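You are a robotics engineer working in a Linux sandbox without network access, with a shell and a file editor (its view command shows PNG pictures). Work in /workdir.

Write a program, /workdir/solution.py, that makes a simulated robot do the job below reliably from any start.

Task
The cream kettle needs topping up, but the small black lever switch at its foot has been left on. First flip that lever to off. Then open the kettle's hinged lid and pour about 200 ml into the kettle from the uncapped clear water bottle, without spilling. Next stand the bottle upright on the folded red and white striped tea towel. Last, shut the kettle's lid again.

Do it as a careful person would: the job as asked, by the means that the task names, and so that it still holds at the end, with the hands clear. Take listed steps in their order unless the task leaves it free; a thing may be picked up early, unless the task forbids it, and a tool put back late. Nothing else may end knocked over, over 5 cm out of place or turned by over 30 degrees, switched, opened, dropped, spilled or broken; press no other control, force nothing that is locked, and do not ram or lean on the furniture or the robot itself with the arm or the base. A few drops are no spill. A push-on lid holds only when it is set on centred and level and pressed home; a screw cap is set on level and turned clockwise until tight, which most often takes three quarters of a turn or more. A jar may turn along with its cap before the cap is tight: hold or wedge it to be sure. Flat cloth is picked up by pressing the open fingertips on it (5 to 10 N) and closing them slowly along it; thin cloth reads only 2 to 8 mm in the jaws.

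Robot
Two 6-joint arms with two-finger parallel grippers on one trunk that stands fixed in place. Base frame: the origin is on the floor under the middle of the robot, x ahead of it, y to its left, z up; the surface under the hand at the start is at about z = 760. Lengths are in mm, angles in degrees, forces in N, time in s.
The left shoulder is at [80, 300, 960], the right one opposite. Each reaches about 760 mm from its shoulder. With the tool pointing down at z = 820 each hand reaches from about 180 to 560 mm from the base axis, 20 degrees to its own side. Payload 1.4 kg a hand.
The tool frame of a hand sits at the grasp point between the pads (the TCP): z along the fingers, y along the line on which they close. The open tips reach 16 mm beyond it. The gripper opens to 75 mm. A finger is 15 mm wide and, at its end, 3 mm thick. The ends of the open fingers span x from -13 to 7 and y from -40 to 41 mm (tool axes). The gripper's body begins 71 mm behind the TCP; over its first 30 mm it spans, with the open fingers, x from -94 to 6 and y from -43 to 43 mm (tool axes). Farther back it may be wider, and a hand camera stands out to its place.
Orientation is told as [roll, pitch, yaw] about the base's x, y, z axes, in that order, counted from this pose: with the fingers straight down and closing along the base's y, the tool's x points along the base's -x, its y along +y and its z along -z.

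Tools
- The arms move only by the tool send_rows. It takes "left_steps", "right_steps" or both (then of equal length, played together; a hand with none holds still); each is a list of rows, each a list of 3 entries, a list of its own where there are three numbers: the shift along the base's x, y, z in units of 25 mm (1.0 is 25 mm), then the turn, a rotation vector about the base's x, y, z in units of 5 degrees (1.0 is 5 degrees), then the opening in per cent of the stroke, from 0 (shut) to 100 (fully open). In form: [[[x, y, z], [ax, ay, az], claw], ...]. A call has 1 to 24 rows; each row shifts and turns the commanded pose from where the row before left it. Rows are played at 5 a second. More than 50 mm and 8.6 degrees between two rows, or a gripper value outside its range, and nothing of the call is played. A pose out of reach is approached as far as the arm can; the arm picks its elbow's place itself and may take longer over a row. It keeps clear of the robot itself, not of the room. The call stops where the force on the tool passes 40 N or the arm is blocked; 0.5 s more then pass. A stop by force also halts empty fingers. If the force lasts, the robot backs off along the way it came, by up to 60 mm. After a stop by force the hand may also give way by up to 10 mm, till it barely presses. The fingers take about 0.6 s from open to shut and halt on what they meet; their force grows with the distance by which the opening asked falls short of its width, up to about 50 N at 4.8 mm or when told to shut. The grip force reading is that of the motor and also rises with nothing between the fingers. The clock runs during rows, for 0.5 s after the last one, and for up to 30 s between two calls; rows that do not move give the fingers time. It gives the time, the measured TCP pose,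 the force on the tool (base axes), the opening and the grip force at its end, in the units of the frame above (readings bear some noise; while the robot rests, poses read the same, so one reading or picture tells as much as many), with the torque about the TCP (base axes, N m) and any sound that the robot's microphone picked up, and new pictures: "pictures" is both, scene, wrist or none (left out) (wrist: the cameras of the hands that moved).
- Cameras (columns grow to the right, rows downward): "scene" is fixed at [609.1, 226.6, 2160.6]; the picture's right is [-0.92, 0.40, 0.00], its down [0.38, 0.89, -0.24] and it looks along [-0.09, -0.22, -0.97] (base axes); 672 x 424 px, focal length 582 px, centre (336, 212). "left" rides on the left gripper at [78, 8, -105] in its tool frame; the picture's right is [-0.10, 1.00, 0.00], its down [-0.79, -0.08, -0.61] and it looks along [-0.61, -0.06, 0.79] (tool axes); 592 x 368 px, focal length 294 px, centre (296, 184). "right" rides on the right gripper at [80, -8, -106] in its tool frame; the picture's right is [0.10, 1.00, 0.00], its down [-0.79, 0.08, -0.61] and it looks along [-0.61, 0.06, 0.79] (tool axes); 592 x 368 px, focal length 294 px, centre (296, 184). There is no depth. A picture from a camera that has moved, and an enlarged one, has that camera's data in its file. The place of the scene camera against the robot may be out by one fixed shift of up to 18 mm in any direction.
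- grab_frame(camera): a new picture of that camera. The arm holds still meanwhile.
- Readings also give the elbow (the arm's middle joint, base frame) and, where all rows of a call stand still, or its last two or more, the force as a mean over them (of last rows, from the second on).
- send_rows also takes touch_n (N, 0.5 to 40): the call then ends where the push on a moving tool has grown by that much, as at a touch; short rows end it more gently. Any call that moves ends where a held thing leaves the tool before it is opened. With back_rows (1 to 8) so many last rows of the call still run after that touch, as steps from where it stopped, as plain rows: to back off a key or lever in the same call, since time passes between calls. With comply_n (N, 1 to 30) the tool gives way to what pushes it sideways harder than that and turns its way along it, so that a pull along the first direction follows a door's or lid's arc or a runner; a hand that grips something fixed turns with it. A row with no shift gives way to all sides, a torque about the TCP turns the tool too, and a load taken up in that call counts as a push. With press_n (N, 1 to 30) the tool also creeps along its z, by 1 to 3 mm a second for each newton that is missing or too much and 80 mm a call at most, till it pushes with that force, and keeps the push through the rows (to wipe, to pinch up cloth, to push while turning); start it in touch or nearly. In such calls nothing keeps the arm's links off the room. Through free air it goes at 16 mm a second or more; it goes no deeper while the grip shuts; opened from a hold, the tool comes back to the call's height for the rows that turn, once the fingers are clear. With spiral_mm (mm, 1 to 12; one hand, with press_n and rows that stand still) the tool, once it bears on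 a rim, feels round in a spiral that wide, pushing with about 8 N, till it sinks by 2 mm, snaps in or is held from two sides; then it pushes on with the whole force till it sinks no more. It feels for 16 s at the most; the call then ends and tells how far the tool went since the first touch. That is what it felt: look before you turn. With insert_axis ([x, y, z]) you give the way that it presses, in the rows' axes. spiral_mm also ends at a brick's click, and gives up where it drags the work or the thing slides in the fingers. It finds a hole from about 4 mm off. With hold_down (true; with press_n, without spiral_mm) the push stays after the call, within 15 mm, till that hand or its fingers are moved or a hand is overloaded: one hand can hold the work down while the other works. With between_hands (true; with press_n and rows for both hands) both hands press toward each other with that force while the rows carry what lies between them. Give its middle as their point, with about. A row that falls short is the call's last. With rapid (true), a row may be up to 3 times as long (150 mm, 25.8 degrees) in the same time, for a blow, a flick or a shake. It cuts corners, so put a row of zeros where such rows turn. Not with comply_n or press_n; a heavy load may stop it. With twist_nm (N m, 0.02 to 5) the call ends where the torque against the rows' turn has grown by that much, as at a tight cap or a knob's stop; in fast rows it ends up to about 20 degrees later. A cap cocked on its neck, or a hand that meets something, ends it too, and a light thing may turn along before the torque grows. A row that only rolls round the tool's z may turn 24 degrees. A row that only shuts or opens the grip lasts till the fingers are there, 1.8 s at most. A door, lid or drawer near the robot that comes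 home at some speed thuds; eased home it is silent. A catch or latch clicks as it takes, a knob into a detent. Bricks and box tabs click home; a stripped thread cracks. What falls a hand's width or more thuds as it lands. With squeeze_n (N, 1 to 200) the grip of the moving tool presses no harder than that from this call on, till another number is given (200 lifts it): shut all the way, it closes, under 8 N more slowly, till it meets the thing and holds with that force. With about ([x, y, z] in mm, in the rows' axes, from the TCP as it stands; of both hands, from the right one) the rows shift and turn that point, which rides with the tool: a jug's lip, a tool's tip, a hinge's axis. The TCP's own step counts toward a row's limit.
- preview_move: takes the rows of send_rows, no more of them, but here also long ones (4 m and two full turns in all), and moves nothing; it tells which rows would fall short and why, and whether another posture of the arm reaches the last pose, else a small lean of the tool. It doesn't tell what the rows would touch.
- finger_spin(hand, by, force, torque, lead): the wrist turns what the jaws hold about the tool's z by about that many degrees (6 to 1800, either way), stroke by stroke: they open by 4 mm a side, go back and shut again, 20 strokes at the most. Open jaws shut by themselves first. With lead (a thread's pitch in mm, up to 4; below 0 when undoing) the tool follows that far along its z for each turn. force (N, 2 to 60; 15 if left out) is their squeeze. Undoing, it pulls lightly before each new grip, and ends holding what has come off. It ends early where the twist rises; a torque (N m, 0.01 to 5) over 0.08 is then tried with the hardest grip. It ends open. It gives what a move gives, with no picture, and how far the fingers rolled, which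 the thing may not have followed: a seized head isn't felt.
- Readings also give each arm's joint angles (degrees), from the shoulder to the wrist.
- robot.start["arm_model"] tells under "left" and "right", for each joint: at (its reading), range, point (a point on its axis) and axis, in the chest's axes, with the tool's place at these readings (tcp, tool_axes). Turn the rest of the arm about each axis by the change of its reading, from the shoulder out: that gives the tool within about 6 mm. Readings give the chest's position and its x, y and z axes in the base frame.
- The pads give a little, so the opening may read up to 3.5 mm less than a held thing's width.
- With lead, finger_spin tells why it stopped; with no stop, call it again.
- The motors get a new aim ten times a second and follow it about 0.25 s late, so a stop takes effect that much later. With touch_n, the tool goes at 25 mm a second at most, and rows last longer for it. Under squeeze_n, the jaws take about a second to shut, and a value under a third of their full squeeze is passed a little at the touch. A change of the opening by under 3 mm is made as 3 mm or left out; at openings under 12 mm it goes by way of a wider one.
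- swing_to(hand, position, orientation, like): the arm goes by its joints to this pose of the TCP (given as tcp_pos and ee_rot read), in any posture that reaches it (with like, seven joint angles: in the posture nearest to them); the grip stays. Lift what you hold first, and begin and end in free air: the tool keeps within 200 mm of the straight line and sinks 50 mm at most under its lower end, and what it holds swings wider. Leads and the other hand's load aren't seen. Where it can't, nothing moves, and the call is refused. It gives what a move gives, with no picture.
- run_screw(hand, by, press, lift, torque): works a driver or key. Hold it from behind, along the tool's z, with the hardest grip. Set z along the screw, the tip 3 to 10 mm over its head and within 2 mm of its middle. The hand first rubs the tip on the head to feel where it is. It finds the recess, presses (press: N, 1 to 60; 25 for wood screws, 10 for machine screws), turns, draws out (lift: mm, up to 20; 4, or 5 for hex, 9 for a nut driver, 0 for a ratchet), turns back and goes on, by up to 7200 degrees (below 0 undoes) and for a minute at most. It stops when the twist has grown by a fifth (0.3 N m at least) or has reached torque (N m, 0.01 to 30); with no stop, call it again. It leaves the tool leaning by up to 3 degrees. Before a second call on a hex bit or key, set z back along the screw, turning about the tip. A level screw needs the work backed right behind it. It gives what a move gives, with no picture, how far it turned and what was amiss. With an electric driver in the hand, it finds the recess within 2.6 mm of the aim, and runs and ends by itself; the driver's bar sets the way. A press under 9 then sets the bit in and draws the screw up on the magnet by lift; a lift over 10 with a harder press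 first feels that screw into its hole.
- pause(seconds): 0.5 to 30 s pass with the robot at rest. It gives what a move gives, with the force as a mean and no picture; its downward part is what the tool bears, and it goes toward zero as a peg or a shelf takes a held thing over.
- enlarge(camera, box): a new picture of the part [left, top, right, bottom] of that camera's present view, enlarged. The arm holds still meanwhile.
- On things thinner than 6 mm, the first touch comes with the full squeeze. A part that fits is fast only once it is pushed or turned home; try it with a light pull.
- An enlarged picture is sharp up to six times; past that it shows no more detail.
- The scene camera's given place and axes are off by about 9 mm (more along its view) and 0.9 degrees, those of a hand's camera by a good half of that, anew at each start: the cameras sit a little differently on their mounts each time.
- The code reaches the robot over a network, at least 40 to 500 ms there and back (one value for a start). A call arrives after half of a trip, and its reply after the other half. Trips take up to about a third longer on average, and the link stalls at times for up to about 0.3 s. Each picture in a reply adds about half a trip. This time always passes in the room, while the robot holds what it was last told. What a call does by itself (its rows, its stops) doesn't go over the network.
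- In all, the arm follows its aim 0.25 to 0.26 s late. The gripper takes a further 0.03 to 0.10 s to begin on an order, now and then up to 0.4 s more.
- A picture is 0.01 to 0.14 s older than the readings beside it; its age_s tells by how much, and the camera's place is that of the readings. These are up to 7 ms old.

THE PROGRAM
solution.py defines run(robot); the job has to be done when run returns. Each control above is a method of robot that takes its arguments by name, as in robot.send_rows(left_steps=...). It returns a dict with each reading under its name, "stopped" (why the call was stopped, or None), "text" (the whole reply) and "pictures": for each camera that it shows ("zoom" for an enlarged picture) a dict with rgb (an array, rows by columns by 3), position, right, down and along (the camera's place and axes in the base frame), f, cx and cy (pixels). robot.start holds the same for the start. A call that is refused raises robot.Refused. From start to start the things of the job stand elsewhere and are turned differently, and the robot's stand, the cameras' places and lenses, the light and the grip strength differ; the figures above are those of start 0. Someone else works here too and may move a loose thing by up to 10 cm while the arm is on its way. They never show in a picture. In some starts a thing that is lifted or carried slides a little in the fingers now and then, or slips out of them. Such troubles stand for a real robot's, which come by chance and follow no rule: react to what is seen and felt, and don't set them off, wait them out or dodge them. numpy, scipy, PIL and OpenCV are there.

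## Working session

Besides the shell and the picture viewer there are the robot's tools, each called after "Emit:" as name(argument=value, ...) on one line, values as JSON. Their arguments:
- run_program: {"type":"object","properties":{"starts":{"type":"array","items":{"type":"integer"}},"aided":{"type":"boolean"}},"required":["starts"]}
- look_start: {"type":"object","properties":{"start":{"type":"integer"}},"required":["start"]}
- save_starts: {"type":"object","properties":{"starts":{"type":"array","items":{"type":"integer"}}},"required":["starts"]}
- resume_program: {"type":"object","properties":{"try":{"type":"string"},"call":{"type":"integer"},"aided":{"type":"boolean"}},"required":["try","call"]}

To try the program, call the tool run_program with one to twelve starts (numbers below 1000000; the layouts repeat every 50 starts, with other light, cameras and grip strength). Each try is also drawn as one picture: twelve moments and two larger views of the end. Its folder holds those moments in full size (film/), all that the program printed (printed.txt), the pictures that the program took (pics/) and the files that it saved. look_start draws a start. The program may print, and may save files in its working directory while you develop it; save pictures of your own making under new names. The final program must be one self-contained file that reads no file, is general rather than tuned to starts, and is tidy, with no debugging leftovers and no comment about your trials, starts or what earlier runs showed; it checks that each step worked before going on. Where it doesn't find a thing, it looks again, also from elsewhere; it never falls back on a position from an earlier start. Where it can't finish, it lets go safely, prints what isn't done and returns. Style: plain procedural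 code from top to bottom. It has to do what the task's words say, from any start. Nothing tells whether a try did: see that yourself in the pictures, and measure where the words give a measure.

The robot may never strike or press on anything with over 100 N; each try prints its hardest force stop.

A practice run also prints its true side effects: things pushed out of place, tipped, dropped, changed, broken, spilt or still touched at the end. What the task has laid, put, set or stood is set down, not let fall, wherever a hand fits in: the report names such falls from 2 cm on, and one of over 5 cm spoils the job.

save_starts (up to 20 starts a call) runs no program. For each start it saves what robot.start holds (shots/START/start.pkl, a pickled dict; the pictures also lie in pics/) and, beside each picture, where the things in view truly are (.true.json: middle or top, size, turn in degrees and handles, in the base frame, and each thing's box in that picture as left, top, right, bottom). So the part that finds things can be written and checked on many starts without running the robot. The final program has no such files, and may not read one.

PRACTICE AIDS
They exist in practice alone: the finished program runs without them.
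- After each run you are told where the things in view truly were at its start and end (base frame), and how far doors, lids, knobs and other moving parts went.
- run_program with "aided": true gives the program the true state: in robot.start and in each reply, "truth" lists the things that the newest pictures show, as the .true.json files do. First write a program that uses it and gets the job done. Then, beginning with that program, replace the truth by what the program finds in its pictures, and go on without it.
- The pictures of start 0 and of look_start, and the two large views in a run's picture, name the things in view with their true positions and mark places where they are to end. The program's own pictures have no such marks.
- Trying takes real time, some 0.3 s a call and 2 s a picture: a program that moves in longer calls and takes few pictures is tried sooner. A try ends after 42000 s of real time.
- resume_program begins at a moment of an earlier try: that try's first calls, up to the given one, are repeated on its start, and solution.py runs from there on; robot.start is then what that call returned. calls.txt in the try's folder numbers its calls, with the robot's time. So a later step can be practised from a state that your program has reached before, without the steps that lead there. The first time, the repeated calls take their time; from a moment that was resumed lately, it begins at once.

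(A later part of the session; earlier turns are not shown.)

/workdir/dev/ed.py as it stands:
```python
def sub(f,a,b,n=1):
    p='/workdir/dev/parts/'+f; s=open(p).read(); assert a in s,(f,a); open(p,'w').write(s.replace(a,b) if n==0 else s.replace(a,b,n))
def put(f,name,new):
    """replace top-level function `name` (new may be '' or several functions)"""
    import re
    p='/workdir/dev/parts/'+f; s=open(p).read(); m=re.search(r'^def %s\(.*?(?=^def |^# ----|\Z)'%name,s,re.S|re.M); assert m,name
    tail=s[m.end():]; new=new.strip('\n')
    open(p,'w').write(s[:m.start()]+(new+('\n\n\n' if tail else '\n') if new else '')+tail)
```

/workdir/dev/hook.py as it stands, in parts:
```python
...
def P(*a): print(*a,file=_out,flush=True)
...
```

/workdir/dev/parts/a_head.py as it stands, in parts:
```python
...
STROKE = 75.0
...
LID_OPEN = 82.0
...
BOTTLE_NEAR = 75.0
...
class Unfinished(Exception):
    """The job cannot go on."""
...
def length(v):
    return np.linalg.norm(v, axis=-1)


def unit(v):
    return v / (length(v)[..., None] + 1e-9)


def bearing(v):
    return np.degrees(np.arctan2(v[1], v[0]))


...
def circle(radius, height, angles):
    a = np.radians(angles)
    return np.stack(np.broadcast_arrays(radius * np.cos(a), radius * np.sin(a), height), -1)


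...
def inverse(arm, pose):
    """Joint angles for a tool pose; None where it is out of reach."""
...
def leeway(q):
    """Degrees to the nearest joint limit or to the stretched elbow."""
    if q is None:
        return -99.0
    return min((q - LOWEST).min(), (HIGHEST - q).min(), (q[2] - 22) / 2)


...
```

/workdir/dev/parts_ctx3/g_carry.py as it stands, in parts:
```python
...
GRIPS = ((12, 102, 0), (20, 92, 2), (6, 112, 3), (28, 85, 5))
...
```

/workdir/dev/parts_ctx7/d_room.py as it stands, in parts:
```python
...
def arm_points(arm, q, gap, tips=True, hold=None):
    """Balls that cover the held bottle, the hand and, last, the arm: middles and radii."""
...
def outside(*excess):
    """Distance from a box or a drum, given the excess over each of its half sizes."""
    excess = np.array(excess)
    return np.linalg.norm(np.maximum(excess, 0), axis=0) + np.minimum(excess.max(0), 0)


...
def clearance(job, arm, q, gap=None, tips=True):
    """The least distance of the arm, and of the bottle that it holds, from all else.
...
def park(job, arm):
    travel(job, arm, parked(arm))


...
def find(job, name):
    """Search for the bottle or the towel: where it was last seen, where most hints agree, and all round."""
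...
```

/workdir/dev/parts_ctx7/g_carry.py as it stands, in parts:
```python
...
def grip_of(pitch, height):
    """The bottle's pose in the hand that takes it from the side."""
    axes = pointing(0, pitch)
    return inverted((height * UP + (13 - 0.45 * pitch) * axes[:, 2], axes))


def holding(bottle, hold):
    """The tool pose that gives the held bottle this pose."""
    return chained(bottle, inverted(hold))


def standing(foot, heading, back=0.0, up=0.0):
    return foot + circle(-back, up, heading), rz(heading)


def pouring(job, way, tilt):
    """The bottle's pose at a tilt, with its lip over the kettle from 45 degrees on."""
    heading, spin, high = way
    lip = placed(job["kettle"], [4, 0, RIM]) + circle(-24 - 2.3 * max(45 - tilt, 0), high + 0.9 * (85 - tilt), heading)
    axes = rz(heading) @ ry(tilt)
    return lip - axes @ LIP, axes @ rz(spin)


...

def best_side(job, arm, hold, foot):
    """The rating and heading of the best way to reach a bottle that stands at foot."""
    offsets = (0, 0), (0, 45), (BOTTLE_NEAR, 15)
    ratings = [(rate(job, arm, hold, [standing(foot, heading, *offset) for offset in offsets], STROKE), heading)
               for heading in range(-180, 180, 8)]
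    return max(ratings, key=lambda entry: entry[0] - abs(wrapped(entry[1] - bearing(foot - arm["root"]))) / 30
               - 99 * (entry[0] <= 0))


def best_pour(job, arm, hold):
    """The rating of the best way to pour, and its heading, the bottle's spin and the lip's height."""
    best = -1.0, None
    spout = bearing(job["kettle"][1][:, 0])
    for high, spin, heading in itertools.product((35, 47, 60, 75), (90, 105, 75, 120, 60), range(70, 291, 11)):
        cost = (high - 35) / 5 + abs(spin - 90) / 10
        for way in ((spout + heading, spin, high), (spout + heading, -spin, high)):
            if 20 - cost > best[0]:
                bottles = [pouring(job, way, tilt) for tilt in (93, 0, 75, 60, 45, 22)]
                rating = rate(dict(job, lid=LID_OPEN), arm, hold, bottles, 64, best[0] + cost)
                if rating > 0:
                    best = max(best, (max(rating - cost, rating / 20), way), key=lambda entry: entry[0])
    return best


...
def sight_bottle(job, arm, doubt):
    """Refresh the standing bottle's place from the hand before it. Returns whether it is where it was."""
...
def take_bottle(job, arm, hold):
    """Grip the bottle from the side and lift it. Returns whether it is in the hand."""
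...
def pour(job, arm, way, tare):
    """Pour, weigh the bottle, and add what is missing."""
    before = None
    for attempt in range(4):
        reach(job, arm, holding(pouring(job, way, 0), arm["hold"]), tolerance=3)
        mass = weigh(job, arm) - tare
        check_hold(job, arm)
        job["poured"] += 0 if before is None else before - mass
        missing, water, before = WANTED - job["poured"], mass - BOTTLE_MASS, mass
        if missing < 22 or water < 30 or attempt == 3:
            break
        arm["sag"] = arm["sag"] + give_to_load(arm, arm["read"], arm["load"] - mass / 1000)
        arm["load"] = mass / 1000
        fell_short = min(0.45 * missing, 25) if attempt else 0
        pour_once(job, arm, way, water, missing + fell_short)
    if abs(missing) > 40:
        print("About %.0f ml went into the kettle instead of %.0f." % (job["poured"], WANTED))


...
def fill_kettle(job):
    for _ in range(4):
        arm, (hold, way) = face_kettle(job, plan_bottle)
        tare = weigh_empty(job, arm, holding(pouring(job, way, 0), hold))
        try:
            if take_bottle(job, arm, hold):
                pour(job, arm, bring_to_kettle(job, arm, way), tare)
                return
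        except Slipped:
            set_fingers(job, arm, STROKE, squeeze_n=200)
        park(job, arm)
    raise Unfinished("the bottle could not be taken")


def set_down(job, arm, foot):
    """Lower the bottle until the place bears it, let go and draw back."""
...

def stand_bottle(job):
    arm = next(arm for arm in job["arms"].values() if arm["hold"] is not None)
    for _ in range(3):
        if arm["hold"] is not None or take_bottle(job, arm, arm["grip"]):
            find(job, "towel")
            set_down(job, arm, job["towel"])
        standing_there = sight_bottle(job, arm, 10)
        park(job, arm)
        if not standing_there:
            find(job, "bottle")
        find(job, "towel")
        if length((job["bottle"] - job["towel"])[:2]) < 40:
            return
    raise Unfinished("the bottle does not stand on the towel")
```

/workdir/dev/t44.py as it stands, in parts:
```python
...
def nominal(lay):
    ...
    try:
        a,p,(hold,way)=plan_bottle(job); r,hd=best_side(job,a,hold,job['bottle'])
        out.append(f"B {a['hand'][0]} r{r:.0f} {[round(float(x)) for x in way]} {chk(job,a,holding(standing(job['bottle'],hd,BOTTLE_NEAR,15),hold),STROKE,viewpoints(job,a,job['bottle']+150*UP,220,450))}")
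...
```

View /workdir/runs/028_start3/pics/000_scene.png

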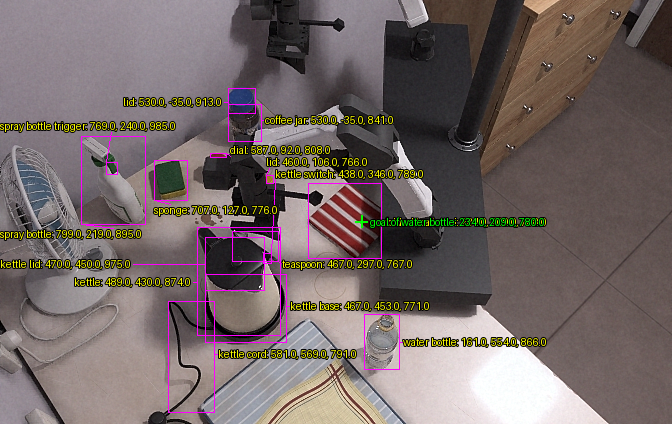

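```bash
cd /workdir/dev && export OMP_NUM_THREADS=1 && python3 - <<'E'
from ed import *
put('g_carry.py','plan_bottle','''
def best_foot(job, arm, hold):
    """The rating of the best place on the towel for this arm to stand the bottle, and that place."""
    outward = unit((job["towel"] - arm["root"]) * [1, 1, 0])
    feet = {shift: job["towel"] + shift * outward for shift in (0, 15, -15, 30, -30, 45)}
    return max(((best_side(job, arm, hold, foot)[0] / (1 + abs(shift) / 15), foot) for shift, foot in feet.items()),
               key=lambda entry: entry[0])


def rated_grips(job):
    """The ways to take the bottle to the towel, the best first: ratings, costs, arms and grips."""
    found = []
    for (pitch, height, cost), arm in itertools.product(GRIPS, job["arms"].values()):
        hold = grip_of(pitch, height)
        rating = best_side(job, arm, hold, job["bottle"])[0]
        if rating > 0:
            found.append((min(rating, best_foot(job, arm, hold)[0]), cost, arm, hold))
    return sorted((entry for entry in found if entry[0] > 0), key=lambda entry: -worth(*entry[:2]))


def plan_bottle(job):
    """The arm that serves best to take, pour and set down; its pose before the pour; its grip and way to pour."""
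    best = 0.0, None
    for rating, cost, arm, hold in rated_grips(job):
        if worth(rating, cost) > best[0]:
            ease, way = best_pour(job, arm, hold)
            if way is not None and worth(min(rating, ease + 5), cost) > best[0]:
                best = worth(min(rating, ease + 5), cost), (arm, holding(pouring(job, way, 0), hold), (hold, way))
    if best[1] is None:
        raise Unfinished("neither arm can take the bottle, pour from it and reach the towel")
    return best[1]
''')
sub('g_carry.py','''def best_side(''','''def worth(rating, cost):
    """A cost lowers a rating, but never rules out what will do."""
    return max(rating - cost, rating / 20)


def best_side(''')
sub('g_carry.py','(max(rating - cost, rating / 20), way)','(worth(rating, cost), way)')
put('g_carry.py','stand_bottle','''
def stand_bottle(job):
    """Set the bottle down on the towel, and take it again with the handier arm if it stands off the middle."""
    arm = next(arm for arm in job["arms"].values() if arm["hold"] is not None)
    hold = arm["grip"]
    for attempt in range(4):
        if arm["hold"] is not None or take_bottle(job, arm, hold):
            find(job, "towel")
            set_down(job, arm, best_foot(job, arm, arm["hold"])[1])
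        standing_there = sight_bottle(job, arm, 10)
        park(job, arm)
        if not standing_there:
            find(job, "bottle")
        find(job, "towel")
        off_middle = length((job["bottle"] - job["towel"])[:2])
        ways = rated_grips(job) if off_middle > 28 else []
        if not ways:
            break
        _, _, arm, hold = ways[0]
    if off_middle > 50:
        raise Unfinished("the bottle does not stand on the towel")
''')
sub('g_carry.py','''    for attempt in range(4):
        if arm["hold"] is not None or take''','''    for _ in range(4):
        if arm["hold"] is not None or take''')
E
cp /tmp/a.txt /tmp/a0.txt; cp /tmp/b.txt /tmp/b0.txt
(python3 t44.py 0 2 > /tmp/a.txt 2>&1 &  python3 t44.py 1 2 > /tmp/b.txt 2>&1; wait); diff <(sort -n /tmp/a0.txt /tmp/b0.txt | sed -E 's/ [0-9]+s//g') <(sort -n /tmp/a.txt /tmp/b.txt | sed -E 's/ [0-9]+s//g') | cut -c1-190 | head -20; python3 build.py dev
```

```text
1814 lines
```

```bash
cd /workdir/dev && export OMP_NUM_THREADS=1 && python3 - <<'E'
from t44 import *
lay=[l for l in L if l[0]==3][0]; job=nominal(lay); job['lid']=LID_OPEN; a=job['arms']['left']
out=unit((job['towel']-a['root'])*[1,1,0]); hold=grip_of(28,85)
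for d in (30,45,50):
  for hd in range(-80,-60,2):
    foot=job['towel']+d*out; offs=(0,0),(0,45),(BOTTLE_NEAR,15)
    qs=[inverse(a,holding(standing(foot,hd,*o),hold)) for o in offs]
    print(d,hd,[round(leeway(q)) for q in qs],[round(clearance(job,dict(a,hold=hold),q,STROKE)) for q in qs],qs[0].round(),qs[2].round())
q=inverse(a,holding(standing(job['towel']+45*out,-68),hold)); P,r=arm_points(a,q,STROKE,True,hold); x,y,z=P.T
g=outside(abs(x - 47) - 123, abs(y) - 430, abs(z - 828) - 28)-r; i=g.argmin(); print(i,len(P),P[i],r[i],g[i])
q=inverse(a,holding(standing(job['towel']+45*out,-68,75,15),hold)); P,r=arm_points(a,q,STROKE,True,hold); x,y,z=P.T
g=outside(abs(x - 47) - 123, abs(y) - 430, abs(z - 828) - 28)-r; i=g.argmin(); print(i,len(P),P[i],r[i],g[i])
E
```

```text
30 -80 [21, 26, -9] [33, 44, 25] [  6.  -8. 154.  27. -62.  82.] [ 29.   4. 141.  67. -56. 127.]
30 -78 [19, 26, -7] [32, 40, 17] [  6. -10. 156.  23. -61.  77.] [ 30.   2. 143.  65. -57. 125.]
30 -76 [17, 24, -4] [28, 36, 10] [  6. -12. 158.  20. -61.  73.] [ 31.   0. 144.  64. -58. 122.]
30 -74 [15, 22, -2] [23, 32, 2] [  6. -15. 160.  16. -60.  69.] [ 31.  -2. 146.  62. -58. 120.]
30 -72 [13, 21, 0] [18, 29, -5] [  5. -17. 162.  13. -59.  64.] [ 32.  -4. 148.  61. -59. 118.]
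30 -70 [12, 19, 3] [13, 25, -7] [  5. -19. 163.   9. -58.  60.] [ 32.  -7. 150.  59. -60. 115.]
30 -68 [10, 17, 6] [9, 21, -8] [  4. -21. 165.   6. -57.  56.] [ 33.  -9. 152.  57. -60. 112.]
30 -66 [8, 16, 8] [4, 17, -14] [  4. -23. 167.   3. -56.  52.] [ 33. -12. 153.  56. -61. 110.]
30 -64 [7, 15, 12] [-1, 8, -20] [  3. -25. 168.   1. -54.  48.] [ 34. -15. 155.  54. -61. 106.]
30 -62 [5, 13, 15] [-5, 0, -24] [  3. -27. 170.  -2. -53.  45.] [ 34. -18. 157.  53. -61. 103.]
45 -80 [22, 27, -3] [40, 56, 38] [  4.  -6. 153.  22. -61.  77.] [ 26.   4. 140.  63. -58. 121.]
45 -78 [20, 27, 0] [39, 52, 31] [  3.  -8. 155.  18. -61.  72.] [ 26.   2. 142.  61. -59. 118.]
45 -76 [18, 25, 2] [38, 47, 23] [  3. -10. 157.  14. -60.  68.] [ 27.  -0. 144.  59. -59. 116.]
45 -74 [16, 23, 5] [36, 43, 16] [  3. -12. 159.  10. -59.  64.] [ 27.  -2. 146.  57. -60. 113.]
45 -72 [15, 22, 8] [31, 39, 8] [  3. -14. 160.   7. -58.  60.] [ 28.  -5. 148.  55. -61. 110.]
45 -70 [13, 20, 12] [27, 35, 1] [  2. -16. 162.   3. -57.  56.] [ 28.  -8. 150.  52. -61. 106.]
45 -68 [11, 18, 15] [22, 32, -6] [  2. -17. 164.   0. -56.  52.] [ 28. -11. 152.  50. -61. 103.]
45 -66 [9, 17, 19] [17, 29, -7] [  1. -19. 166.  -3. -54.  48.] [ 28. -14. 154.  48. -62.  99.]
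45 -64 [8, 15, 19] [13, 23, -7] [  0. -21. 167.  -5. -53.  44.] [ 29. -17. 156.  46. -62.  96.]
45 -62 [6, 14, 17] [8, 16, -12] [ -0. -22. 169.  -8. -51.  41.] [ 29. -20. 158.  44. -62.  91.]
50 -80 [23, 27, -1] [44, 61, 43] [  3.  -5. 152.  20. -61.  75.] [ 25.   4. 139.  61. -59. 119.]
50 -78 [21, 27, 2] [42, 56, 35] [  3.  -7. 154.  16. -61.  71.] [ 25.   2. 141.  59. -59. 116.]
50 -76 [19, 25, 5] [41, 51, 28] [  2.  -9. 156.  12. -60.  66.] [ 25.  -0. 144.  57. -60. 113.]
50 -74 [17, 24, 8] [41, 47, 20] [  2. -11. 158.   9. -59.  62.] [ 26.  -3. 146.  55. -60. 110.]
50 -72 [15, 22, 11] [36, 43, 13] [  2. -13. 160.   5. -58.  58.] [ 26.  -5. 148.  53. -61. 107.]
50 -70 [13, 20, 14] [31, 39, 5] [  1. -14. 162.   2. -57.  54.] [ 26.  -8. 150.  50. -61. 104.]
50 -68 [12, 19, 18] [26, 35, -2] [  1. -16. 163.  -1. -55.  50.] [ 27. -11. 152.  48. -62. 100.]
50 -66 [10, 17, 21] [22, 32, -7] [  0. -18. 165.  -4. -54.  47.] [ 27. -14. 154.  45. -62.  96.]
50 -64 [8, 16, 19] [17, 29, -7] [ -0. -19. 167.  -7. -52.  43.] [ 27. -17. 156.  43. -62.  92.]
50 -62 [7, 15, 17] [13, 21, -8] [ -1. -21. 168. -10. -50.  40.] [ 27. -21. 158.  41. -62.  88.]
140 158 [191.8 321.8 834.4] 0.0 21.828286878524523
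140 158 [163.7 391.4 849.4] 0.0 -6.267207627668881
```

```bash
cd /workdir/dev && export OMP_NUM_THREADS=1 && python3 - <<'E'
from t44 import *
lay=[l for l in L if l[0]==3][0]; job=nominal(lay); job['lid']=LID_OPEN; a=job['arms']['left']
out=unit((job['towel']-a['root'])*[1,1,0]); hold=grip_of(28,85)
for d in (0,15,30):
  for hd in range(-84,-62,4):
    foot=job['towel']+d*out; offs=(0,0),(0,45),(35,25),(60,50),(75,60),(75,90)
    qs=[inverse(a,holding(standing(foot,hd,*o),hold)) for o in offs]
    print(d,hd,[round(leeway(q)) for q in qs],[round(clearance(job,dict(a,hold=hold),q,STROKE)) for q in qs],qs[0].round(),qs[4].round())
E
```

```text
0 -84 [15, 15, -6, -17, -22, -22] [16, 26, 19, 22, 25, 29] [ 12.  -6. 152.  45. -61. 103.] [ 35.   0. 135.  88. -50. 140.]
0 -80 [19, 23, -1, -14, -20, -20] [12, 18, 6, 13, 20, 25] [ 12. -10. 156.  39. -62.  95.] [ 38.  -3. 137.  86. -52. 138.]
0 -76 [16, 23, 4, -11, -18, -18] [1, 11, 1, 11, 16, 21] [ 12. -16. 159.  33. -62.  86.] [ 40.  -6. 140.  85. -53. 136.]
0 -72 [12, 20, 10, -7, -15, -15] [-9, 7, -10, 11, 11, 18] [ 12. -21. 163.  27. -61.  77.] [ 42. -10. 143.  84. -54. 133.]
0 -68 [9, 17, 17, -3, -13, -13] [-18, 6, -14, 11, 5, 15] [ 11. -27. 166.  22. -60.  68.] [ 44. -14. 145.  84. -55. 131.]
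0 -64 [5, 14, 16, 1, -10, -10] [-22, -12, -14, 7, 0, 14] [ 11. -33. 170.  17. -58.  59.] [ 46. -18. 148.  83. -56. 128.]
15 -84 [22, 22, 0, -12, -17, -17] [27, 39, 32, 34, 38, 41] [  9.  -5. 151.  39. -62.  96.] [ 31.   1. 133.  85. -53. 135.]
15 -80 [20, 26, 6, -8, -14, -14] [25, 31, 19, 23, 28, 37] [  9. -10. 155.  33. -62.  88.] [ 33.  -3. 136.  83. -54. 132.]
15 -76 [16, 23, 13, -4, -11, -11] [15, 23, 7, 14, 22, 32] [  9. -14. 159.  26. -62.  79.] [ 35.  -7. 139.  81. -56. 129.]
15 -72 [13, 20, 20, 1, -8, -8] [5, 16, 3, 11, 21, 28] [  8. -19. 162.  19. -61.  70.] [ 37. -11. 142.  80. -57. 126.]
15 -68 [9, 17, 19, 7, -4, -4] [-5, 10, -6, 11, 18, 23] [  8. -24. 166.  13. -59.  61.] [ 38. -15. 145.  78. -58. 122.]
15 -64 [6, 14, 15, 13, 0, 0] [-14, -4, -14, 11, 13, 19] [  7. -30. 169.   8. -56.  53.] [ 40. -20. 148.  77. -59. 118.]
30 -84 [25, 26, 6, -6, -12, -12] [34, 52, 45, 47, 49, 54] [  6.  -4. 150.  34. -62.  90.] [ 28.   1. 132.  82. -55. 130.]
30 -80 [21, 26, 13, -2, -9, -9] [33, 44, 32, 35, 37, 49] [  6.  -8. 154.  27. -62.  82.] [ 29.  -3. 135.  79. -56. 127.]
30 -76 [17, 24, 20, 4, -4, -4] [28, 36, 20, 24, 28, 45] [  6. -12. 158.  20. -61.  73.] [ 31.  -7. 138.  77. -58. 122.]
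30 -72 [13, 21, 22, 10, 0, 0] [18, 29, 8, 15, 22, 40] [  5. -17. 162.  13. -59.  64.] [ 32. -11. 142.  74. -59. 118.]
30 -68 [10, 17, 18, 17, 6, 6] [9, 21, 3, 11, 21, 35] [  4. -21. 165.   6. -57.  56.] [ 33. -17. 145.  71. -60. 112.]
30 -64 [7, 15, 15, 23, 12, 11] [-1, 8, -2, 11, 21, 30] [  3. -25. 168.   1. -54.  48.] [ 34. -22. 148.  69. -61. 106.]
```

```bash
cd /workdir/dev && export OMP_NUM_THREADS=1 && python3 - <<'E'
from ed import *
put('g_carry.py','best_foot','''
def best_foot(job, arm, hold):
    """The place nearest the towel's middle where this arm can stand the bottle: its rating and itself."""
    for shift in (0, 15, -15, 30, -30, 40, 46, 52):
        foot = job["towel"] + circle(shift, 0, bearing(job["towel"] - arm["root"]))
        rating = best_side(job, arm, hold, foot)[0]
        if rating > 2:
            break
    return rating / (1 + abs(shift) / 15), foot
''')
sub('g_carry.py','for heading in range(-180, 180, 8)]','for heading in range(-180, 180, 3)]')
E
(python3 t44.py 0 2 > /tmp/a.txt 2>&1 &  python3 t44.py 1 2 > /tmp/b.txt 2>&1; wait); sort -n /tmp/a.txt /tmp/b.txt | cut -c1-190 | grep -E "^ ?(3|17|32|44|45|46|0|1|2) |FAIL|NO|d0"; python3 build.py dev
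```

```text
 0 | H r20 v96 c35 l1 m35 0s | K r-80 d6 82 v96 c9 l2 m9 0s | B r r17 [292, 90, 75] v35 c28 l3 m28 2s | S r-85 d6 1 v26 c9 l2 m9 0s
 1 | H r20 v96 c35 l1 m35 0s | K r-80 d6 82 v96 c9 l2 m9 0s | B r r17 [303, 60, 60] v83 c33 l1 m33 0s | S r-80 d6 1 v31 c9 l2 m9 0s
 2 | H r20 v82 c18 l1 m18 0s | K r-80 d6 82 v82 c9 l2 m9 0s | B r r17 [303, 60, 60] v80 c33 l1 m33 0s | S r-80 d6 1 v35 c9 l2 m9 0s
 3 | H l20 v56 c35 l2 m35 0s | K l-85 d6 82 v56 c9 l2 m9 0s | B l r17 [282, 75, 75] v10 c17 l3 m17 2s | S l-85 d6 1 v28 c9 l2 m9 0s
17 | H r20 v72 c35 l1 m35 0s | K r-80 d0 82 v72 c10 l2 m10 0s | B l r18 [403, -90, 75] v4 c19 l2 m19 1s | S r-90 d0 1 v25 c10 l2 m10 0s
32 | H r30 v72 c29 l1 m29 0s | K r-95 d0 14 v72 c10 l2 m10 0s | B l r17 [414, -90, 75] v18 c28 l3 m28 3s | S r-90 d0.0 14 v22 c31 l2 m31 0s
44 | H r30 v80 c35 l1 m35 0s | K r-95 d0 14 v80 c10 l2 m10 0s | B l r17 [414, -90, 75] v17 c28 l3 m28 3s | S r-90 d0.0 14 v18 c31 l2 m31 0s
45 | H r30 v68 c35 l1 m35 0s | K r-95 d0 14 v68 c10 l2 m10 0s | B l r17 [414, -90, 75] v30 c28 l3 m28 5s | S r-90 d0.0 14 v22 c31 l2 m31 0s
46 | H r20 v85 c35 l1 m35 0s | K r-80 d6 82 v85 c9 l2 m9 0s | B r r11 [303, 90, 75] v44 c33 l1 m33 0s | S r-80 d6 1 v23 c9 l2 m9 0s
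1816 lines
```

Emit:
run_program(starts=[3,17,32,44,46,2], aided=true)

```text
start 3: the program ran to its end; ended at 797 s after 441 calls; force stops 0; side effects: none; picture: runs/029_start3/film.png
truly, at the start (base frame, mm): kettle switch middle [438.0, 346.0, 789.0], turned to 14.0 degrees (shut 0.0, open 14.0); kettle lid middle [470.0, 450.0, 975.0], turned to -0.0 degrees (shut 0.0, open 82.0); water bottle middle [161.0, 554.0, 866.0], turned 39.0 degrees; kettle middle [489.0, 430.0, 874.0], turned -45.0 degrees; folded tea towel middle [234.0, 209.0, 768.0], turned 51.0 degrees; teaspoon middle [467.0, 297.0, 767.0], turned -33.0 degrees; kettle base middle [467.0, 453.0, 771.0], turned -45.0 degrees; lid middle [460.0, 106.0, 766.0], turned -45.0 degrees; lid middle [530.0, -35.0, 913.0], turned -45.0 degrees; coffee jar middle [530.0, -35.0, 841.0], turned -45.0 degrees; dial middle [587.0, 92.0, 808.0], turned to 0.0 degrees (shut 0.0, open 355.0); kitchen timer middle [587.0, 92.0, 777.0], turned -45.0 degrees; kettle cord middle [581.0, 569.0, 791.0]; sponge middle [707.0, 127.0, 776.0]; spray bottle trigger middle [769.0, 240.0, 985.0], turned to -0.0 degrees (shut 0.0, open 20.0); spray bottle middle [799.0, 219.0, 895.0], turned -35.0 degrees
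truly, at the end (base frame, mm): kettle switch middle [440.0, 345.0, 798.0], turned to 0.0 degrees (shut 0.0, open 14.0); kettle lid middle [506.0, 416.0, 1032.0], turned to 81.9 degrees (shut 0.0, open 82.0); water bottle middle [161.0, 554.0, 866.0], turned 39.0 degrees; kettle middle [490.0, 431.0, 874.0], turned -44.0 degrees; folded tea towel middle [234.0, 209.0, 768.0], turned 51.0 degrees; teaspoon middle [467.0, 297.0, 767.0], turned -33.0 degrees; lid middle [530.0, -35.0, 913.0], turned -45.0 degrees; kettle base middle [467.0, 453.0, 771.0], turned -45.0 degrees; lid middle [460.0, 106.0, 766.0], turned -45.0 degrees; coffee jar middle [530.0, -35.0, 841.0], turned -45.0 degrees
truly, parts that move: kettle switch turns from 0 (shut) to 14 (open) degrees: 14 at the start, -0 to 14 on the way, 0 at the end; kettle lid turns from 0 (shut) to 82 (open) degrees: -0 at the start, -0 to 82 on the way, 81.9 at the end; dial turns from 0 (shut) to 355 (open) degrees: 0 at the start, 0 to 0 on the way, 0 at the end; spray bottle trigger turns from 0 (shut) to 20 (open) degrees: -0 at the start, -0 to -0 on the way, -0 at the end; desk fan speed dial turns from 0 (shut) to 120 (open) degrees: 0 at the start, 0 to 0 on the way, 0 at the end; desk fan vanes turns from 0 (shut) to 180 (open) degrees: 0 at the start, 0 to 0 on the way, 0 at the end
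Stopped: the bottle could not be taken. Not done: pour the water; stand the bottle on the towel; shut the lid.

start 17: the program ran to its end; ended at 890 s after 369 calls; force stops 0; side effects: none; picture: runs/029_start17/film.png
truly, at the start (base frame, mm): kettle switch middle [615.0, 28.0, 789.0], turned to 14.0 degrees (shut 0.0, open 14.0); kettle lid middle [646.0, 132.0, 975.0], turned to -0.0 degrees (shut 0.0, open 82.0); water bottle middle [284.0, 148.0, 866.0], turned 157.0 degrees; kettle middle [666.0, 112.0, 874.0], turned -45.0 degrees; folded tea towel middle [513.0, -127.0, 768.0], turned -7.0 degrees; creased handkerchief middle [439.0, 435.0, 777.0], its own corners [[241.0, 432.0, 778.0], [426.0, 250.0, 780.0], [618.0, 434.0, 777.0], [432.0, 615.0, 781.0]], 100% lying open; table ironing board middle [435.0, 435.0, 768.0], turned -45.0 degrees; lid middle [636.0, -212.0, 766.0], turned -45.0 degrees; coffee jar middle [707.0, -354.0, 841.0], turned -45.0 degrees; kettle base middle [643.0, 134.0, 771.0], turned -45.0 degrees; kettle cord middle [758.0, 250.0, 791.0]; dial middle [764.0, -226.0, 808.0], turned to 0.0 degrees (shut 0.0, open 355.0); kitchen timer middle [764.0, -226.0, 777.0], turned -45.0 degrees; teaspoon middle [643.0, -21.0, 767.0], turned -33.0 degrees; iron cord middle [722.0, 510.0, 777.0]; kettle plug middle [782.0, 406.0, 781.0], turned -43.0 degrees
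truly, at the end (base frame, mm): kettle switch middle [619.0, 26.0, 798.0], turned to 0.0 degrees (shut 0.0, open 14.0); kettle lid middle [646.0, 133.0, 978.0], turned to 2.8 degrees (shut 0.0, open 82.0); water bottle middle [498.0, -124.0, 883.0], turned -170.0 degrees; kettle middle [667.0, 113.0, 874.0], turned -43.0 degrees; folded tea towel middle [513.0, -127.0, 768.0], turned -7.0 degrees; creased handkerchief middle [439.0, 435.0, 777.0], its own corners [[241.0, 432.0, 778.0], [426.0, 250.0, 780.0], [618.0, 434.0, 777.0], [432.0, 615.0, 781.0]], 100% lying open; table ironing board middle [435.0, 435.0, 768.0], turned -45.0 degrees
truly, parts that move: kettle switch turns from 0 (shut) to 14 (open) degrees: 14 at the start, -0 to 14 on the way, 0 at the end; kettle lid turns from 0 (shut) to 82 (open) degrees: -0 at the start, -0 to 82 on the way, 2.8 at the end; dial turns from 0 (shut) to 355 (open) degrees: 0 at the start, 0 to 0 on the way, 0 at the end; spray bottle trigger turns from 0 (shut) to 20 (open) degrees: -0 at the start, -0 to -0 on the way, -0 at the end; desk fan speed dial turns from 0 (shut) to 120 (open) degrees: 0 at the start, 0 to 0 on the way, 0 at the end; desk fan vanes turns from 0 (shut) to 180 (open) degrees: 0 at the start, 0 to 0 on the way, 0 at the end
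Done; about 206 ml were poured.

start 32: the program ran to its end; ended at 627 s after 256 calls; force stops 0; side effects: none; picture: runs/029_start32/film.png
truly, at the start (base frame, mm): kettle switch middle [685.0, -43.0, 789.0], turned to 14.0 degrees (shut 0.0, open 14.0); kettle lid middle [717.0, 62.0, 975.0], turned to -0.0 degrees (shut 0.0, open 82.0); water bottle middle [329.0, 54.0, 866.0], turned -172.0 degrees; kettle middle [736.0, 41.0, 874.0], turned -45.0 degrees; folded tea towel middle [448.0, -115.0, 768.0], turned 129.0 degrees; creased handkerchief middle [510.0, 364.0, 777.0], its own corners [[312.0, 361.0, 778.0], [496.0, 179.0, 780.0], [688.0, 363.0, 777.0], [503.0, 545.0, 781.0]], 100% lying open; table ironing board middle [506.0, 364.0, 768.0], turned -45.0 degrees; mobile phone middle [177.0, 495.0, 765.0], turned 121.0 degrees; lid middle [707.0, -283.0, 766.0], turned -45.0 degrees; iron heat dial middle [583.0, 640.0, 853.0], turned to 0.0 degrees (shut 0.0, open 270.0); iron middle [573.0, 650.0, 850.0], turned -45.0 degrees; lid middle [778.0, -424.0, 913.0], turned -45.0 degrees; coffee jar middle [778.0, -424.0, 841.0], turned -45.0 degrees; teaspoon middle [714.0, -92.0, 767.0], turned -33.0 degrees; grey charging lead middle [350.0, 695.0, 782.0]; silicone iron rest middle [573.0, 651.0, 767.0], turned -45.0 degrees
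truly, at the end (base frame, mm): kettle switch middle [685.0, -44.0, 798.0], turned to 0.0 degrees (shut 0.0, open 14.0); kettle lid middle [715.0, 62.0, 975.0], turned to -0.0 degrees (shut 0.0, open 82.0); water bottle middle [329.0, 54.0, 866.0], turned -172.0 degrees; kettle middle [734.0, 42.0, 874.0], turned -44.0 degrees; folded tea towel middle [448.0, -115.0, 768.0], turned 129.0 degrees; mobile phone middle [177.0, 495.0, 765.0], turned 121.0 degrees; creased handkerchief middle [510.0, 364.0, 777.0], its own corners [[312.0, 361.0, 778.0], [496.0, 179.0, 780.0], [688.0, 363.0, 777.0], [503.0, 545.0, 781.0]], 100% lying open; table ironing board middle [506.0, 364.0, 768.0], turned -45.0 degrees; grey lead plug middle [285.0, 551.0, 763.0], turned 158.0 degrees
truly, parts that move: kettle switch turns from 0 (shut) to 14 (open) degrees: 14 at the start, -0 to 14 on the way, 0 at the end; kettle lid turns from 0 (shut) to 82 (open) degrees: -0 at the start, -0 to 0.2 on the way, -0 at the end; iron heat dial turns from 0 (shut) to 270 (open) degrees: 0 at the start, 0 to 0 on the way, 0 at the end; dial turns from 0 (shut) to 355 (open) degrees: 0 at the start, 0 to 0 on the way, 0 at the end; spray bottle trigger turns from 0 (shut) to 20 (open) degrees: -0 at the start, -0 to -0 on the way, -0 at the end; desk fan vanes turns from 0 (shut) to 180 (open) degrees: 0 at the start, 0 to 0 on the way, 0 at the end
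Stopped: the left hand cannot see the kettle. Not done: open the lid; pour the water; stand the bottle on the towel; shut the lid.

start 44: the program ran to its end; ended at 730 s after 278 calls; force stops 0; side effects: none; picture: runs/029_start44/film.png
truly, at the start (base frame, mm): kettle switch middle [685.0, -43.0, 789.0], turned to 14.0 degrees (shut 0.0, open 14.0); kettle lid middle [717.0, 62.0, 975.0], turned to -0.0 degrees (shut 0.0, open 82.0); water bottle middle [327.0, 53.0, 866.0], turned 3.0 degrees; kettle middle [736.0, 41.0, 874.0], turned -45.0 degrees; folded tea towel middle [479.0, -142.0, 768.0], turned -128.0 degrees; creased handkerchief middle [510.0, 364.0, 777.0], its own corners [[312.0, 361.0, 778.0], [496.0, 179.0, 780.0], [688.0, 363.0, 777.0], [503.0, 545.0, 781.0]], 100% lying open; table ironing board middle [506.0, 364.0, 768.0], turned -45.0 degrees; lid middle [707.0, -283.0, 766.0], turned -45.0 degrees; iron heat dial middle [583.0, 640.0, 853.0], turned to 0.0 degrees (shut 0.0, open 270.0); iron middle [573.0, 650.0, 850.0], turned -45.0 degrees; lid middle [778.0, -424.0, 913.0], turned -45.0 degrees; coffee jar middle [778.0, -424.0, 841.0], turned -45.0 degrees; teaspoon middle [714.0, -92.0, 767.0], turned -33.0 degrees; power bank middle [99.0, 559.0, 771.0], turned 153.0 degrees; silicone iron rest middle [573.0, 651.0, 767.0], turned -45.0 degrees; grey charging lead middle [350.0, 695.0, 782.0]
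truly, at the end (base frame, mm): kettle switch middle [689.0, -46.0, 798.0], turned to 0.0 degrees (shut 0.0, open 14.0); kettle lid middle [754.0, 26.0, 1032.0], turned to 82.0 degrees (shut 0.0, open 82.0); water bottle middle [327.0, 53.0, 866.0], turned 3.0 degrees; kettle middle [738.0, 41.0, 874.0], turned -43.0 degrees; folded tea towel middle [479.0, -142.0, 768.0], turned -128.0 degrees; mobile phone middle [177.0, 495.0, 765.0], turned 121.0 degrees; creased handkerchief middle [510.0, 364.0, 777.0], its own corners [[312.0, 361.0, 778.0], [496.0, 179.0, 780.0], [688.0, 363.0, 777.0], [503.0, 545.0, 781.0]], 100% lying open; table ironing board middle [506.0, 364.0, 768.0], turned -45.0 degrees; grey lead plug middle [285.0, 551.0, 763.0], turned 158.0 degrees; power bank middle [99.0, 559.0, 771.0], turned 153.0 degrees
truly, parts that move: kettle switch turns from 0 (shut) to 14 (open) degrees: 14 at the start, -0 to 14 on the way, 0 at the end; kettle lid turns from 0 (shut) to 82 (open) degrees: -0 at the start, -0 to 82 on the way, 82 at the end; iron heat dial turns from 0 (shut) to 270 (open) degrees: 0 at the start, 0 to 0 on the way, 0 at the end; dial turns from 0 (shut) to 355 (open) degrees: 0 at the start, 0 to 0 on the way, 0 at the end; spray bottle trigger turns from 0 (shut) to 20 (open) degrees: -0 at the start, -0 to -0 on the way, -0 at the end; desk fan vanes turns from 0 (shut) to 180 (open) degrees: 0 at the start, 0 to 0 on the way, 0 at the end; desk fan speed dial turns from 0 (shut) to 120 (open) degrees: 0 at the start, 0 to 0 on the way, 0 at the end
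Stopped: the left hand cannot see the kettle. Not done: pour the water; stand the bottle on the towel; shut the lid.

start 46: the program ran to its end; ended at 706 s after 298 calls; force stops 0; side effects: none; picture: runs/029_start46/film.png
truly, at the start (base frame, mm): kettle switch middle [604.0, -115.0, 789.0], turned to 14.0 degrees (shut 0.0, open 14.0); kettle lid middle [701.0, -63.0, 975.0], turned to -0.0 degrees (shut 0.0, open 82.0); water bottle middle [520.0, 255.0, 866.0], turned -21.0 degrees; kettle middle [700.0, -91.0, 874.0], turned -90.0 degrees; folded tea towel middle [397.0, -107.0, 768.0], turned -99.0 degrees; lid middle [450.0, -300.0, 766.0], turned -90.0 degrees; lid middle [400.0, -450.0, 913.0], turned -90.0 degrees; coffee jar middle [400.0, -450.0, 841.0], turned -90.0 degrees; dial middle [530.0, -400.0, 808.0], turned to 0.0 degrees (shut 0.0, open 355.0); kitchen timer middle [530.0, -400.0, 777.0], turned -90.0 degrees; teaspoon middle [590.0, -170.0, 767.0], turned -78.0 degrees; sponge middle [640.0, -460.0, 776.0]; table ironing board middle [765.0, 300.0, 768.0], turned -90.0 degrees; creased handkerchief middle [768.0, 297.0, 777.0], its own corners [[626.0, 435.0, 778.0], [628.0, 176.0, 780.0], [893.0, 170.0, 777.0], [891.0, 429.0, 781.0]], 100% lying open; spray bottle trigger middle [764.0, -424.0, 985.0], turned to -0.0 degrees (shut 0.0, open 20.0); kettle base middle [700.0, -60.0, 771.0], turned -90.0 degrees
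truly, at the end (base frame, mm): kettle switch middle [604.0, -113.0, 798.0], turned to 0.0 degrees (shut 0.0, open 14.0); kettle lid middle [702.0, -62.0, 975.0], turned to -0.0 degrees (shut 0.0, open 82.0); water bottle middle [381.0, -117.0, 883.0], turned -9.0 degrees; kettle middle [701.0, -90.0, 874.0], turned -91.0 degrees; folded tea towel middle [397.0, -107.0, 768.0], turned -99.0 degrees; lid middle [400.0, -450.0, 913.0], turned -90.0 degrees; coffee jar middle [400.0, -450.0, 841.0], turned -90.0 degrees; lid middle [450.0, -300.0, 766.0], turned -90.0 degrees; dial middle [530.0, -400.0, 808.0], turned to 0.0 degrees (shut 0.0, open 355.0); kitchen timer middle [530.0, -400.0, 777.0], turned -90.0 degrees; teaspoon middle [590.0, -170.0, 767.0], turned -78.0 degrees
truly, parts that move: kettle switch turns from 0 (shut) to 14 (open) degrees: 14 at the start, -0 to 14 on the way, 0 at the end; kettle lid turns from 0 (shut) to 82 (open) degrees: -0 at the start, -0 to 82 on the way, -0 at the end; dial turns from 0 (shut) to 355 (open) degrees: 0 at the start, 0 to 0 on the way, 0 at the end; spray bottle trigger turns from 0 (shut) to 20 (open) degrees: -0 at the start, -0 to -0 on the way, -0 at the end; desk fan speed dial turns from 0 (shut) to 120 (open) degrees: 0 at the start, 0 to 0 on the way, 0 at the end; desk fan vanes turns from 0 (shut) to 180 (open) degrees: 0 at the start, 0 to 0 on the way, 0 at the end
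Done; about 185 ml were poured.

start 2: the program ran to its end; ended at 736 s after 291 calls; force stops 0; side effects: none; picture: runs/029_start2/film.png
truly, at the start (base frame, mm): kettle switch middle [554.0, -165.0, 789.0], turned to 14.0 degrees (shut 0.0, open 14.0); kettle lid middle [651.0, -113.0, 975.0], turned to -0.0 degrees (shut 0.0, open 82.0); water bottle middle [426.0, 171.0, 866.0], turned 80.0 degrees; kettle middle [650.0, -141.0, 874.0], turned -90.0 degrees; folded tea towel middle [352.0, -23.0, 768.0], turned 60.0 degrees; lid middle [400.0, -350.0, 766.0], turned -90.0 degrees; dial middle [480.0, -450.0, 808.0], turned to 0.0 degrees (shut 0.0, open 355.0); teaspoon middle [540.0, -220.0, 767.0], turned -78.0 degrees; kitchen timer middle [480.0, -450.0, 777.0], turned -90.0 degrees; coffee jar middle [350.0, -500.0, 841.0], turned -90.0 degrees; sponge middle [590.0, -510.0, 776.0]; kettle base middle [650.0, -110.0, 771.0], turned -90.0 degrees; table ironing board middle [715.0, 250.0, 768.0], turned -90.0 degrees; creased handkerchief middle [718.0, 247.0, 777.0], its own corners [[576.0, 385.0, 778.0], [578.0, 126.0, 780.0], [843.0, 120.0, 777.0], [841.0, 379.0, 781.0]], 100% lying open; mobile phone middle [575.0, 575.0, 765.0], turned 76.0 degrees; spray bottle middle [720.0, -510.0, 895.0], turned -80.0 degrees
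truly, at the end (base frame, mm): kettle switch middle [567.0, -154.0, 796.0], turned to 0.0 degrees (shut 0.0, open 14.0); kettle lid middle [658.0, -108.0, 978.0], turned to -0.0 degrees (shut 0.0, open 82.0); water bottle middle [356.0, -25.0, 883.0], turned 97.0 degrees; kettle middle [661.0, -134.0, 877.0], turned -91.0 degrees; folded tea towel middle [352.0, -23.0, 768.0], turned 60.0 degrees; lid middle [350.0, -500.0, 913.0], turned -90.0 degrees; coffee jar middle [350.0, -500.0, 841.0], turned -90.0 degrees; lid middle [400.0, -350.0, 766.0], turned -90.0 degrees; dial middle [480.0, -450.0, 808.0], turned to 0.0 degrees (shut 0.0, open 355.0); kitchen timer middle [480.0, -450.0, 777.0], turned -90.0 degrees; teaspoon middle [540.0, -220.0, 767.0], turned -78.0 degrees
truly, parts that move: kettle switch turns from 0 (shut) to 14 (open) degrees: 14 at the start, 0 to 14 on the way, 0 at the end; kettle lid turns from 0 (shut) to 82 (open) degrees: -0 at the start, -0 to 81.9 on the way, -0 at the end; dial turns from 0 (shut) to 355 (open) degrees: 0 at the start, 0 to 0 on the way, 0 at the end; desk fan vanes turns from 0 (shut) to 180 (open) degrees: 0 at the start, 0 to 0 on the way, 0 at the end; desk fan speed dial turns from 0 (shut) to 120 (open) degrees: 0 at the start, 0 to 0 on the way, 0 at the end; spray bottle trigger turns from 0 (shut) to 20 (open) degrees: -0 at the start, -0 to -0 on the way, -0 at the end
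Done; about 190 ml were poured.
```

```bash
cd /workdir/runs && for s in 32 44; do echo "== $s"; cut -c1-170 029_start$s/out.txt | grep -v "^   ! .*click" | head -75; done
```

```text
== 32
  9- 24    68 study_kettle right 6 Kerr [ 3.   0.9 -0.6] 0.5 tilt 0 off [ 0.  -0.1  0.1  1.  -0.9  0.4]
 24- 51   134 study_kettle left 0 Kerr [ 3.   0.9 -0.6] 0.5 tilt 0 off [0. 0. 0. 0. 0. 0.]
 51- 55   144 find bottle [326.7  56.3 760. ] true [329.0, 54.0, 866.0]
 55- 71   190 find towel [ 443.1 -109.3  777. ] true [448.0, -115.0, 768.0]
 71-130   331 study_kettle left 0 Kerr [ 3.   0.9 -0.6] 0.5 tilt 0 off [0. 0. 0. 0. 0. 0.]
130-151   395 study_kettle right 12 Kerr [ 2.1  0.1 -0.1] 0.3 tilt 0 off [-0.  -0.3  0.2  1.2 -0.9  0.2]
  0-151   395 survey =====
151-155   404 find bottle [326.9  56.4 760. ] true [329.0, 54.0, 866.0]
155-155   404 plan_hook ('right', (30, 33, 90))
155-157   409 sight_kettle right [15. 38. 86. -2. 37. 59.] Kerr [0.6 1.4 0.6] 0.3 tilt 0
164-165   425 set_fingers (27.5, 11.3)
165-166   427 set_fingers (20.6, 18.1)
175-176   446 lever_angle ('right', -1.0, 0.0, 'Kerr [ 2.2 -0.5  0.2] 0.3 tilt 0')
151-177   451 switch_off =====
177-181   460 find bottle [326.2  56.6 760. ] true [329.0, 54.0, 866.0]
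181-181   460 plan_lid ('right', -95, array([6, 0, 0]), 14.0)
181-183   465 sight_kettle right [31. 35. 92. -6. -2.  2.] Kerr [1.2 1.9 0. ] 1.9 tilt 0
189-190   479 set_fingers (22.6, 51.0)
183-190   479 grip_lid (True, 22.6)
190-190   479 lid_held_at (array([ 0.3, -0.1]), 22.6)
191-191   482 lid_held_at (array([0.6, 1. ]), 22.6)
192-192   484 lid_held_at (array([0.5, 4.1]), 22.3)
193-193   486 lid_held_at (array([1.2, 4.5]), 22.0)
194-194   488 lid_held_at (array([2.1, 5.1]), 22.0)
195-195   489 lid_held_at (array([2.5, 4.6]), 21.8)
196-196   492 lid_held_at (array([4.6, 2.1]), 21.5)
197-197   494 lid_held_at (array([3.5, 5. ]), 20.9)
198-198   495 lid_held_at (array([3.5, 5. ]), 20.9)
199-199   496 lid_held_at (array([4.2, 4.9]), 20.9)
200-200   498 lid_held_at (array([3.2, 4.6]), 20.9)
210-211   524 lid_angle ('right', -2.0, -0.0, 'Kerr [0.8 2.6 1.3] 0.8 tilt 0')
212-216   538 find bottle [327.5  56.7 760. ] true [329.0, 54.0, 866.0]
216-216   538 plan_lid ('right', -95, array([6, 0, 0]), 14.0)
216-218   542 sight_kettle right [31. 34. 92. -6. -1.  2.] Kerr [ 2.1  2.7 -0.2] 1.5 tilt 0
225-226   558 set_fingers (22.6, 50.4)
218-226   558 grip_lid (True, 22.6)
226-226   558 lid_held_at (array([-0.1, -0.4]), 22.6)
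227-227   560 lid_held_at (array([0.6, 1.5]), 22.6)
228-228   562 lid_held_at (array([0.9, 2. ]), 22.6)
229-229   564 lid_held_at (array([2.2, 1.5]), 22.6)
230-230   566 lid_held_at (array([2.7, 2.5]), 22.3)
231-231   568 lid_held_at (array([2.8, 4.4]), 21.8)
232-232   570 lid_held_at (array([5.4, 1.6]), 21.8)
239-243   599 find bottle [326.7  55.3 760. ] true [329.0, 54.0, 866.0]
243-243   599 plan_lid ('left', -165, array([ 1,  0, -4]), 24.0)
calls 256 real 648 cpu 40
== 44
  9- 26    75 study_kettle right 6 Kerr [-2.3 -1.4  0.5] -0.3 tilt 0 off [-0.  -0.1 -2.1  6.4 -1.9  2.3]
 26- 54   147 study_kettle left 1 Kerr [ 6.7 20.3 -0. ] 2.7 tilt 0 off [ 0.  -0.  -0.  -0.3 -0.3 -0.6]
 54- 66   169 find bottle [325.1  60.6 760. ] true [327.0, 53.0, 866.0]
 66- 82   216 find towel [ 475.8 -141.6  777. ] true [479.0, -142.0, 768.0]
 82-140   373 study_kettle left 7 Kerr [-1.1 -2.4 -0. ] -0.1 tilt 0 off [-0.  -0.1 -0.3 -1.4 -1.6  2.6]
140-167   460 study_kettle right 12 Kerr [ 6.4 -2.7 -0.5] -0.2 tilt 0 off [ 0.  -0.3  0.6  3.5 -2.   3.3]
  0-167   460 survey =====
167-171   469 find bottle [331.5  55.2 760. ] true [327.0, 53.0, 866.0]
171-171   469 plan_hook ('right', (30, 33, 90))
171-173   474 sight_kettle right [14. 38. 86. -4. 38. 56.] Kerr [ 5.8 -1.4  1. ] 0.1 tilt 0
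179-180   490 set_fingers (20.9, 7.0)
180-181   492 set_fingers (15.4, 18.6)
190-191   514 lever_angle ('left', -1.0, 0.0, 'Kerr [ 1.5 -4.4 -0.4] -0.5 tilt 0')
167-193   523 switch_off =====
193-197   532 find bottle [331.1  55.  760. ] true [327.0, 53.0, 866.0]
197-197   532 plan_lid ('right', -90, array([6, 0, 6]), 14.0)
197-199   537 sight_kettle right [ 16.  33.  93.  -4.  29. -23.] Kerr [ 5.2 -0.4 -0.2] 0.5 tilt 0
208-209   556 set_fingers (22.3, 55.2)
199-209   556 grip_lid (True, 22.3)
209-209   556 lid_held_at (array([2.3, 2.7]), 22.3)
210-210   558 lid_held_at (array([5.8, 7.9]), 22.3)
211-211   560 lid_held_at (array([8.8, 9.2]), 22.3)
218-222   586 find bottle [331.5  54.4 760. ] true [327.0, 53.0, 866.0]
222-222   586 plan_lid ('left', -155, array([ 1,  0, -4]), 24.0)
222-227   598 sight_kettle left [-30.  11. 111.   5.  11. -95.] Kerr [-1.6 -2.6 -1.5] 0.3 tilt 0
233-234   615 set_fingers (22.5, 54.9)
227-234   615 grip_lid (True, 22.5)
236-236   623 lid_held_at (array([22.9,  1. ]), 22.5)
236-236   623 plan_lid ('right', -90, array([0., 0., 0.]), 82.0)
236-239   630 sight_kettle right [ 31.  37. 122. -60.  -5. -76.] Kerr [ 5.3 -1.2 -0.3] -0.3 tilt 0
244-245   642 set_fingers (11.5, 54.9)
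239-245   642 grip_lid (True, 11.5)
253-253   671 lid_held_at (array([82.4,  1.7]), 11.0)
260-261   688 lid_angle ('right', 82.0, 82.0, 'Kerr [4.  0.2 0.7] 0.6 tilt 0')
193-262   693 open_lid =====
262-266   703 find bottle [332.1  54.9 760. ] true [327.0, 53.0, 866.0]
266-266   703 plan_bottle ('left', array([86.5,  0. , 27.5]), array([416.6, -90. ,  75. ]))
calls 278 real 763 cpu 49
```

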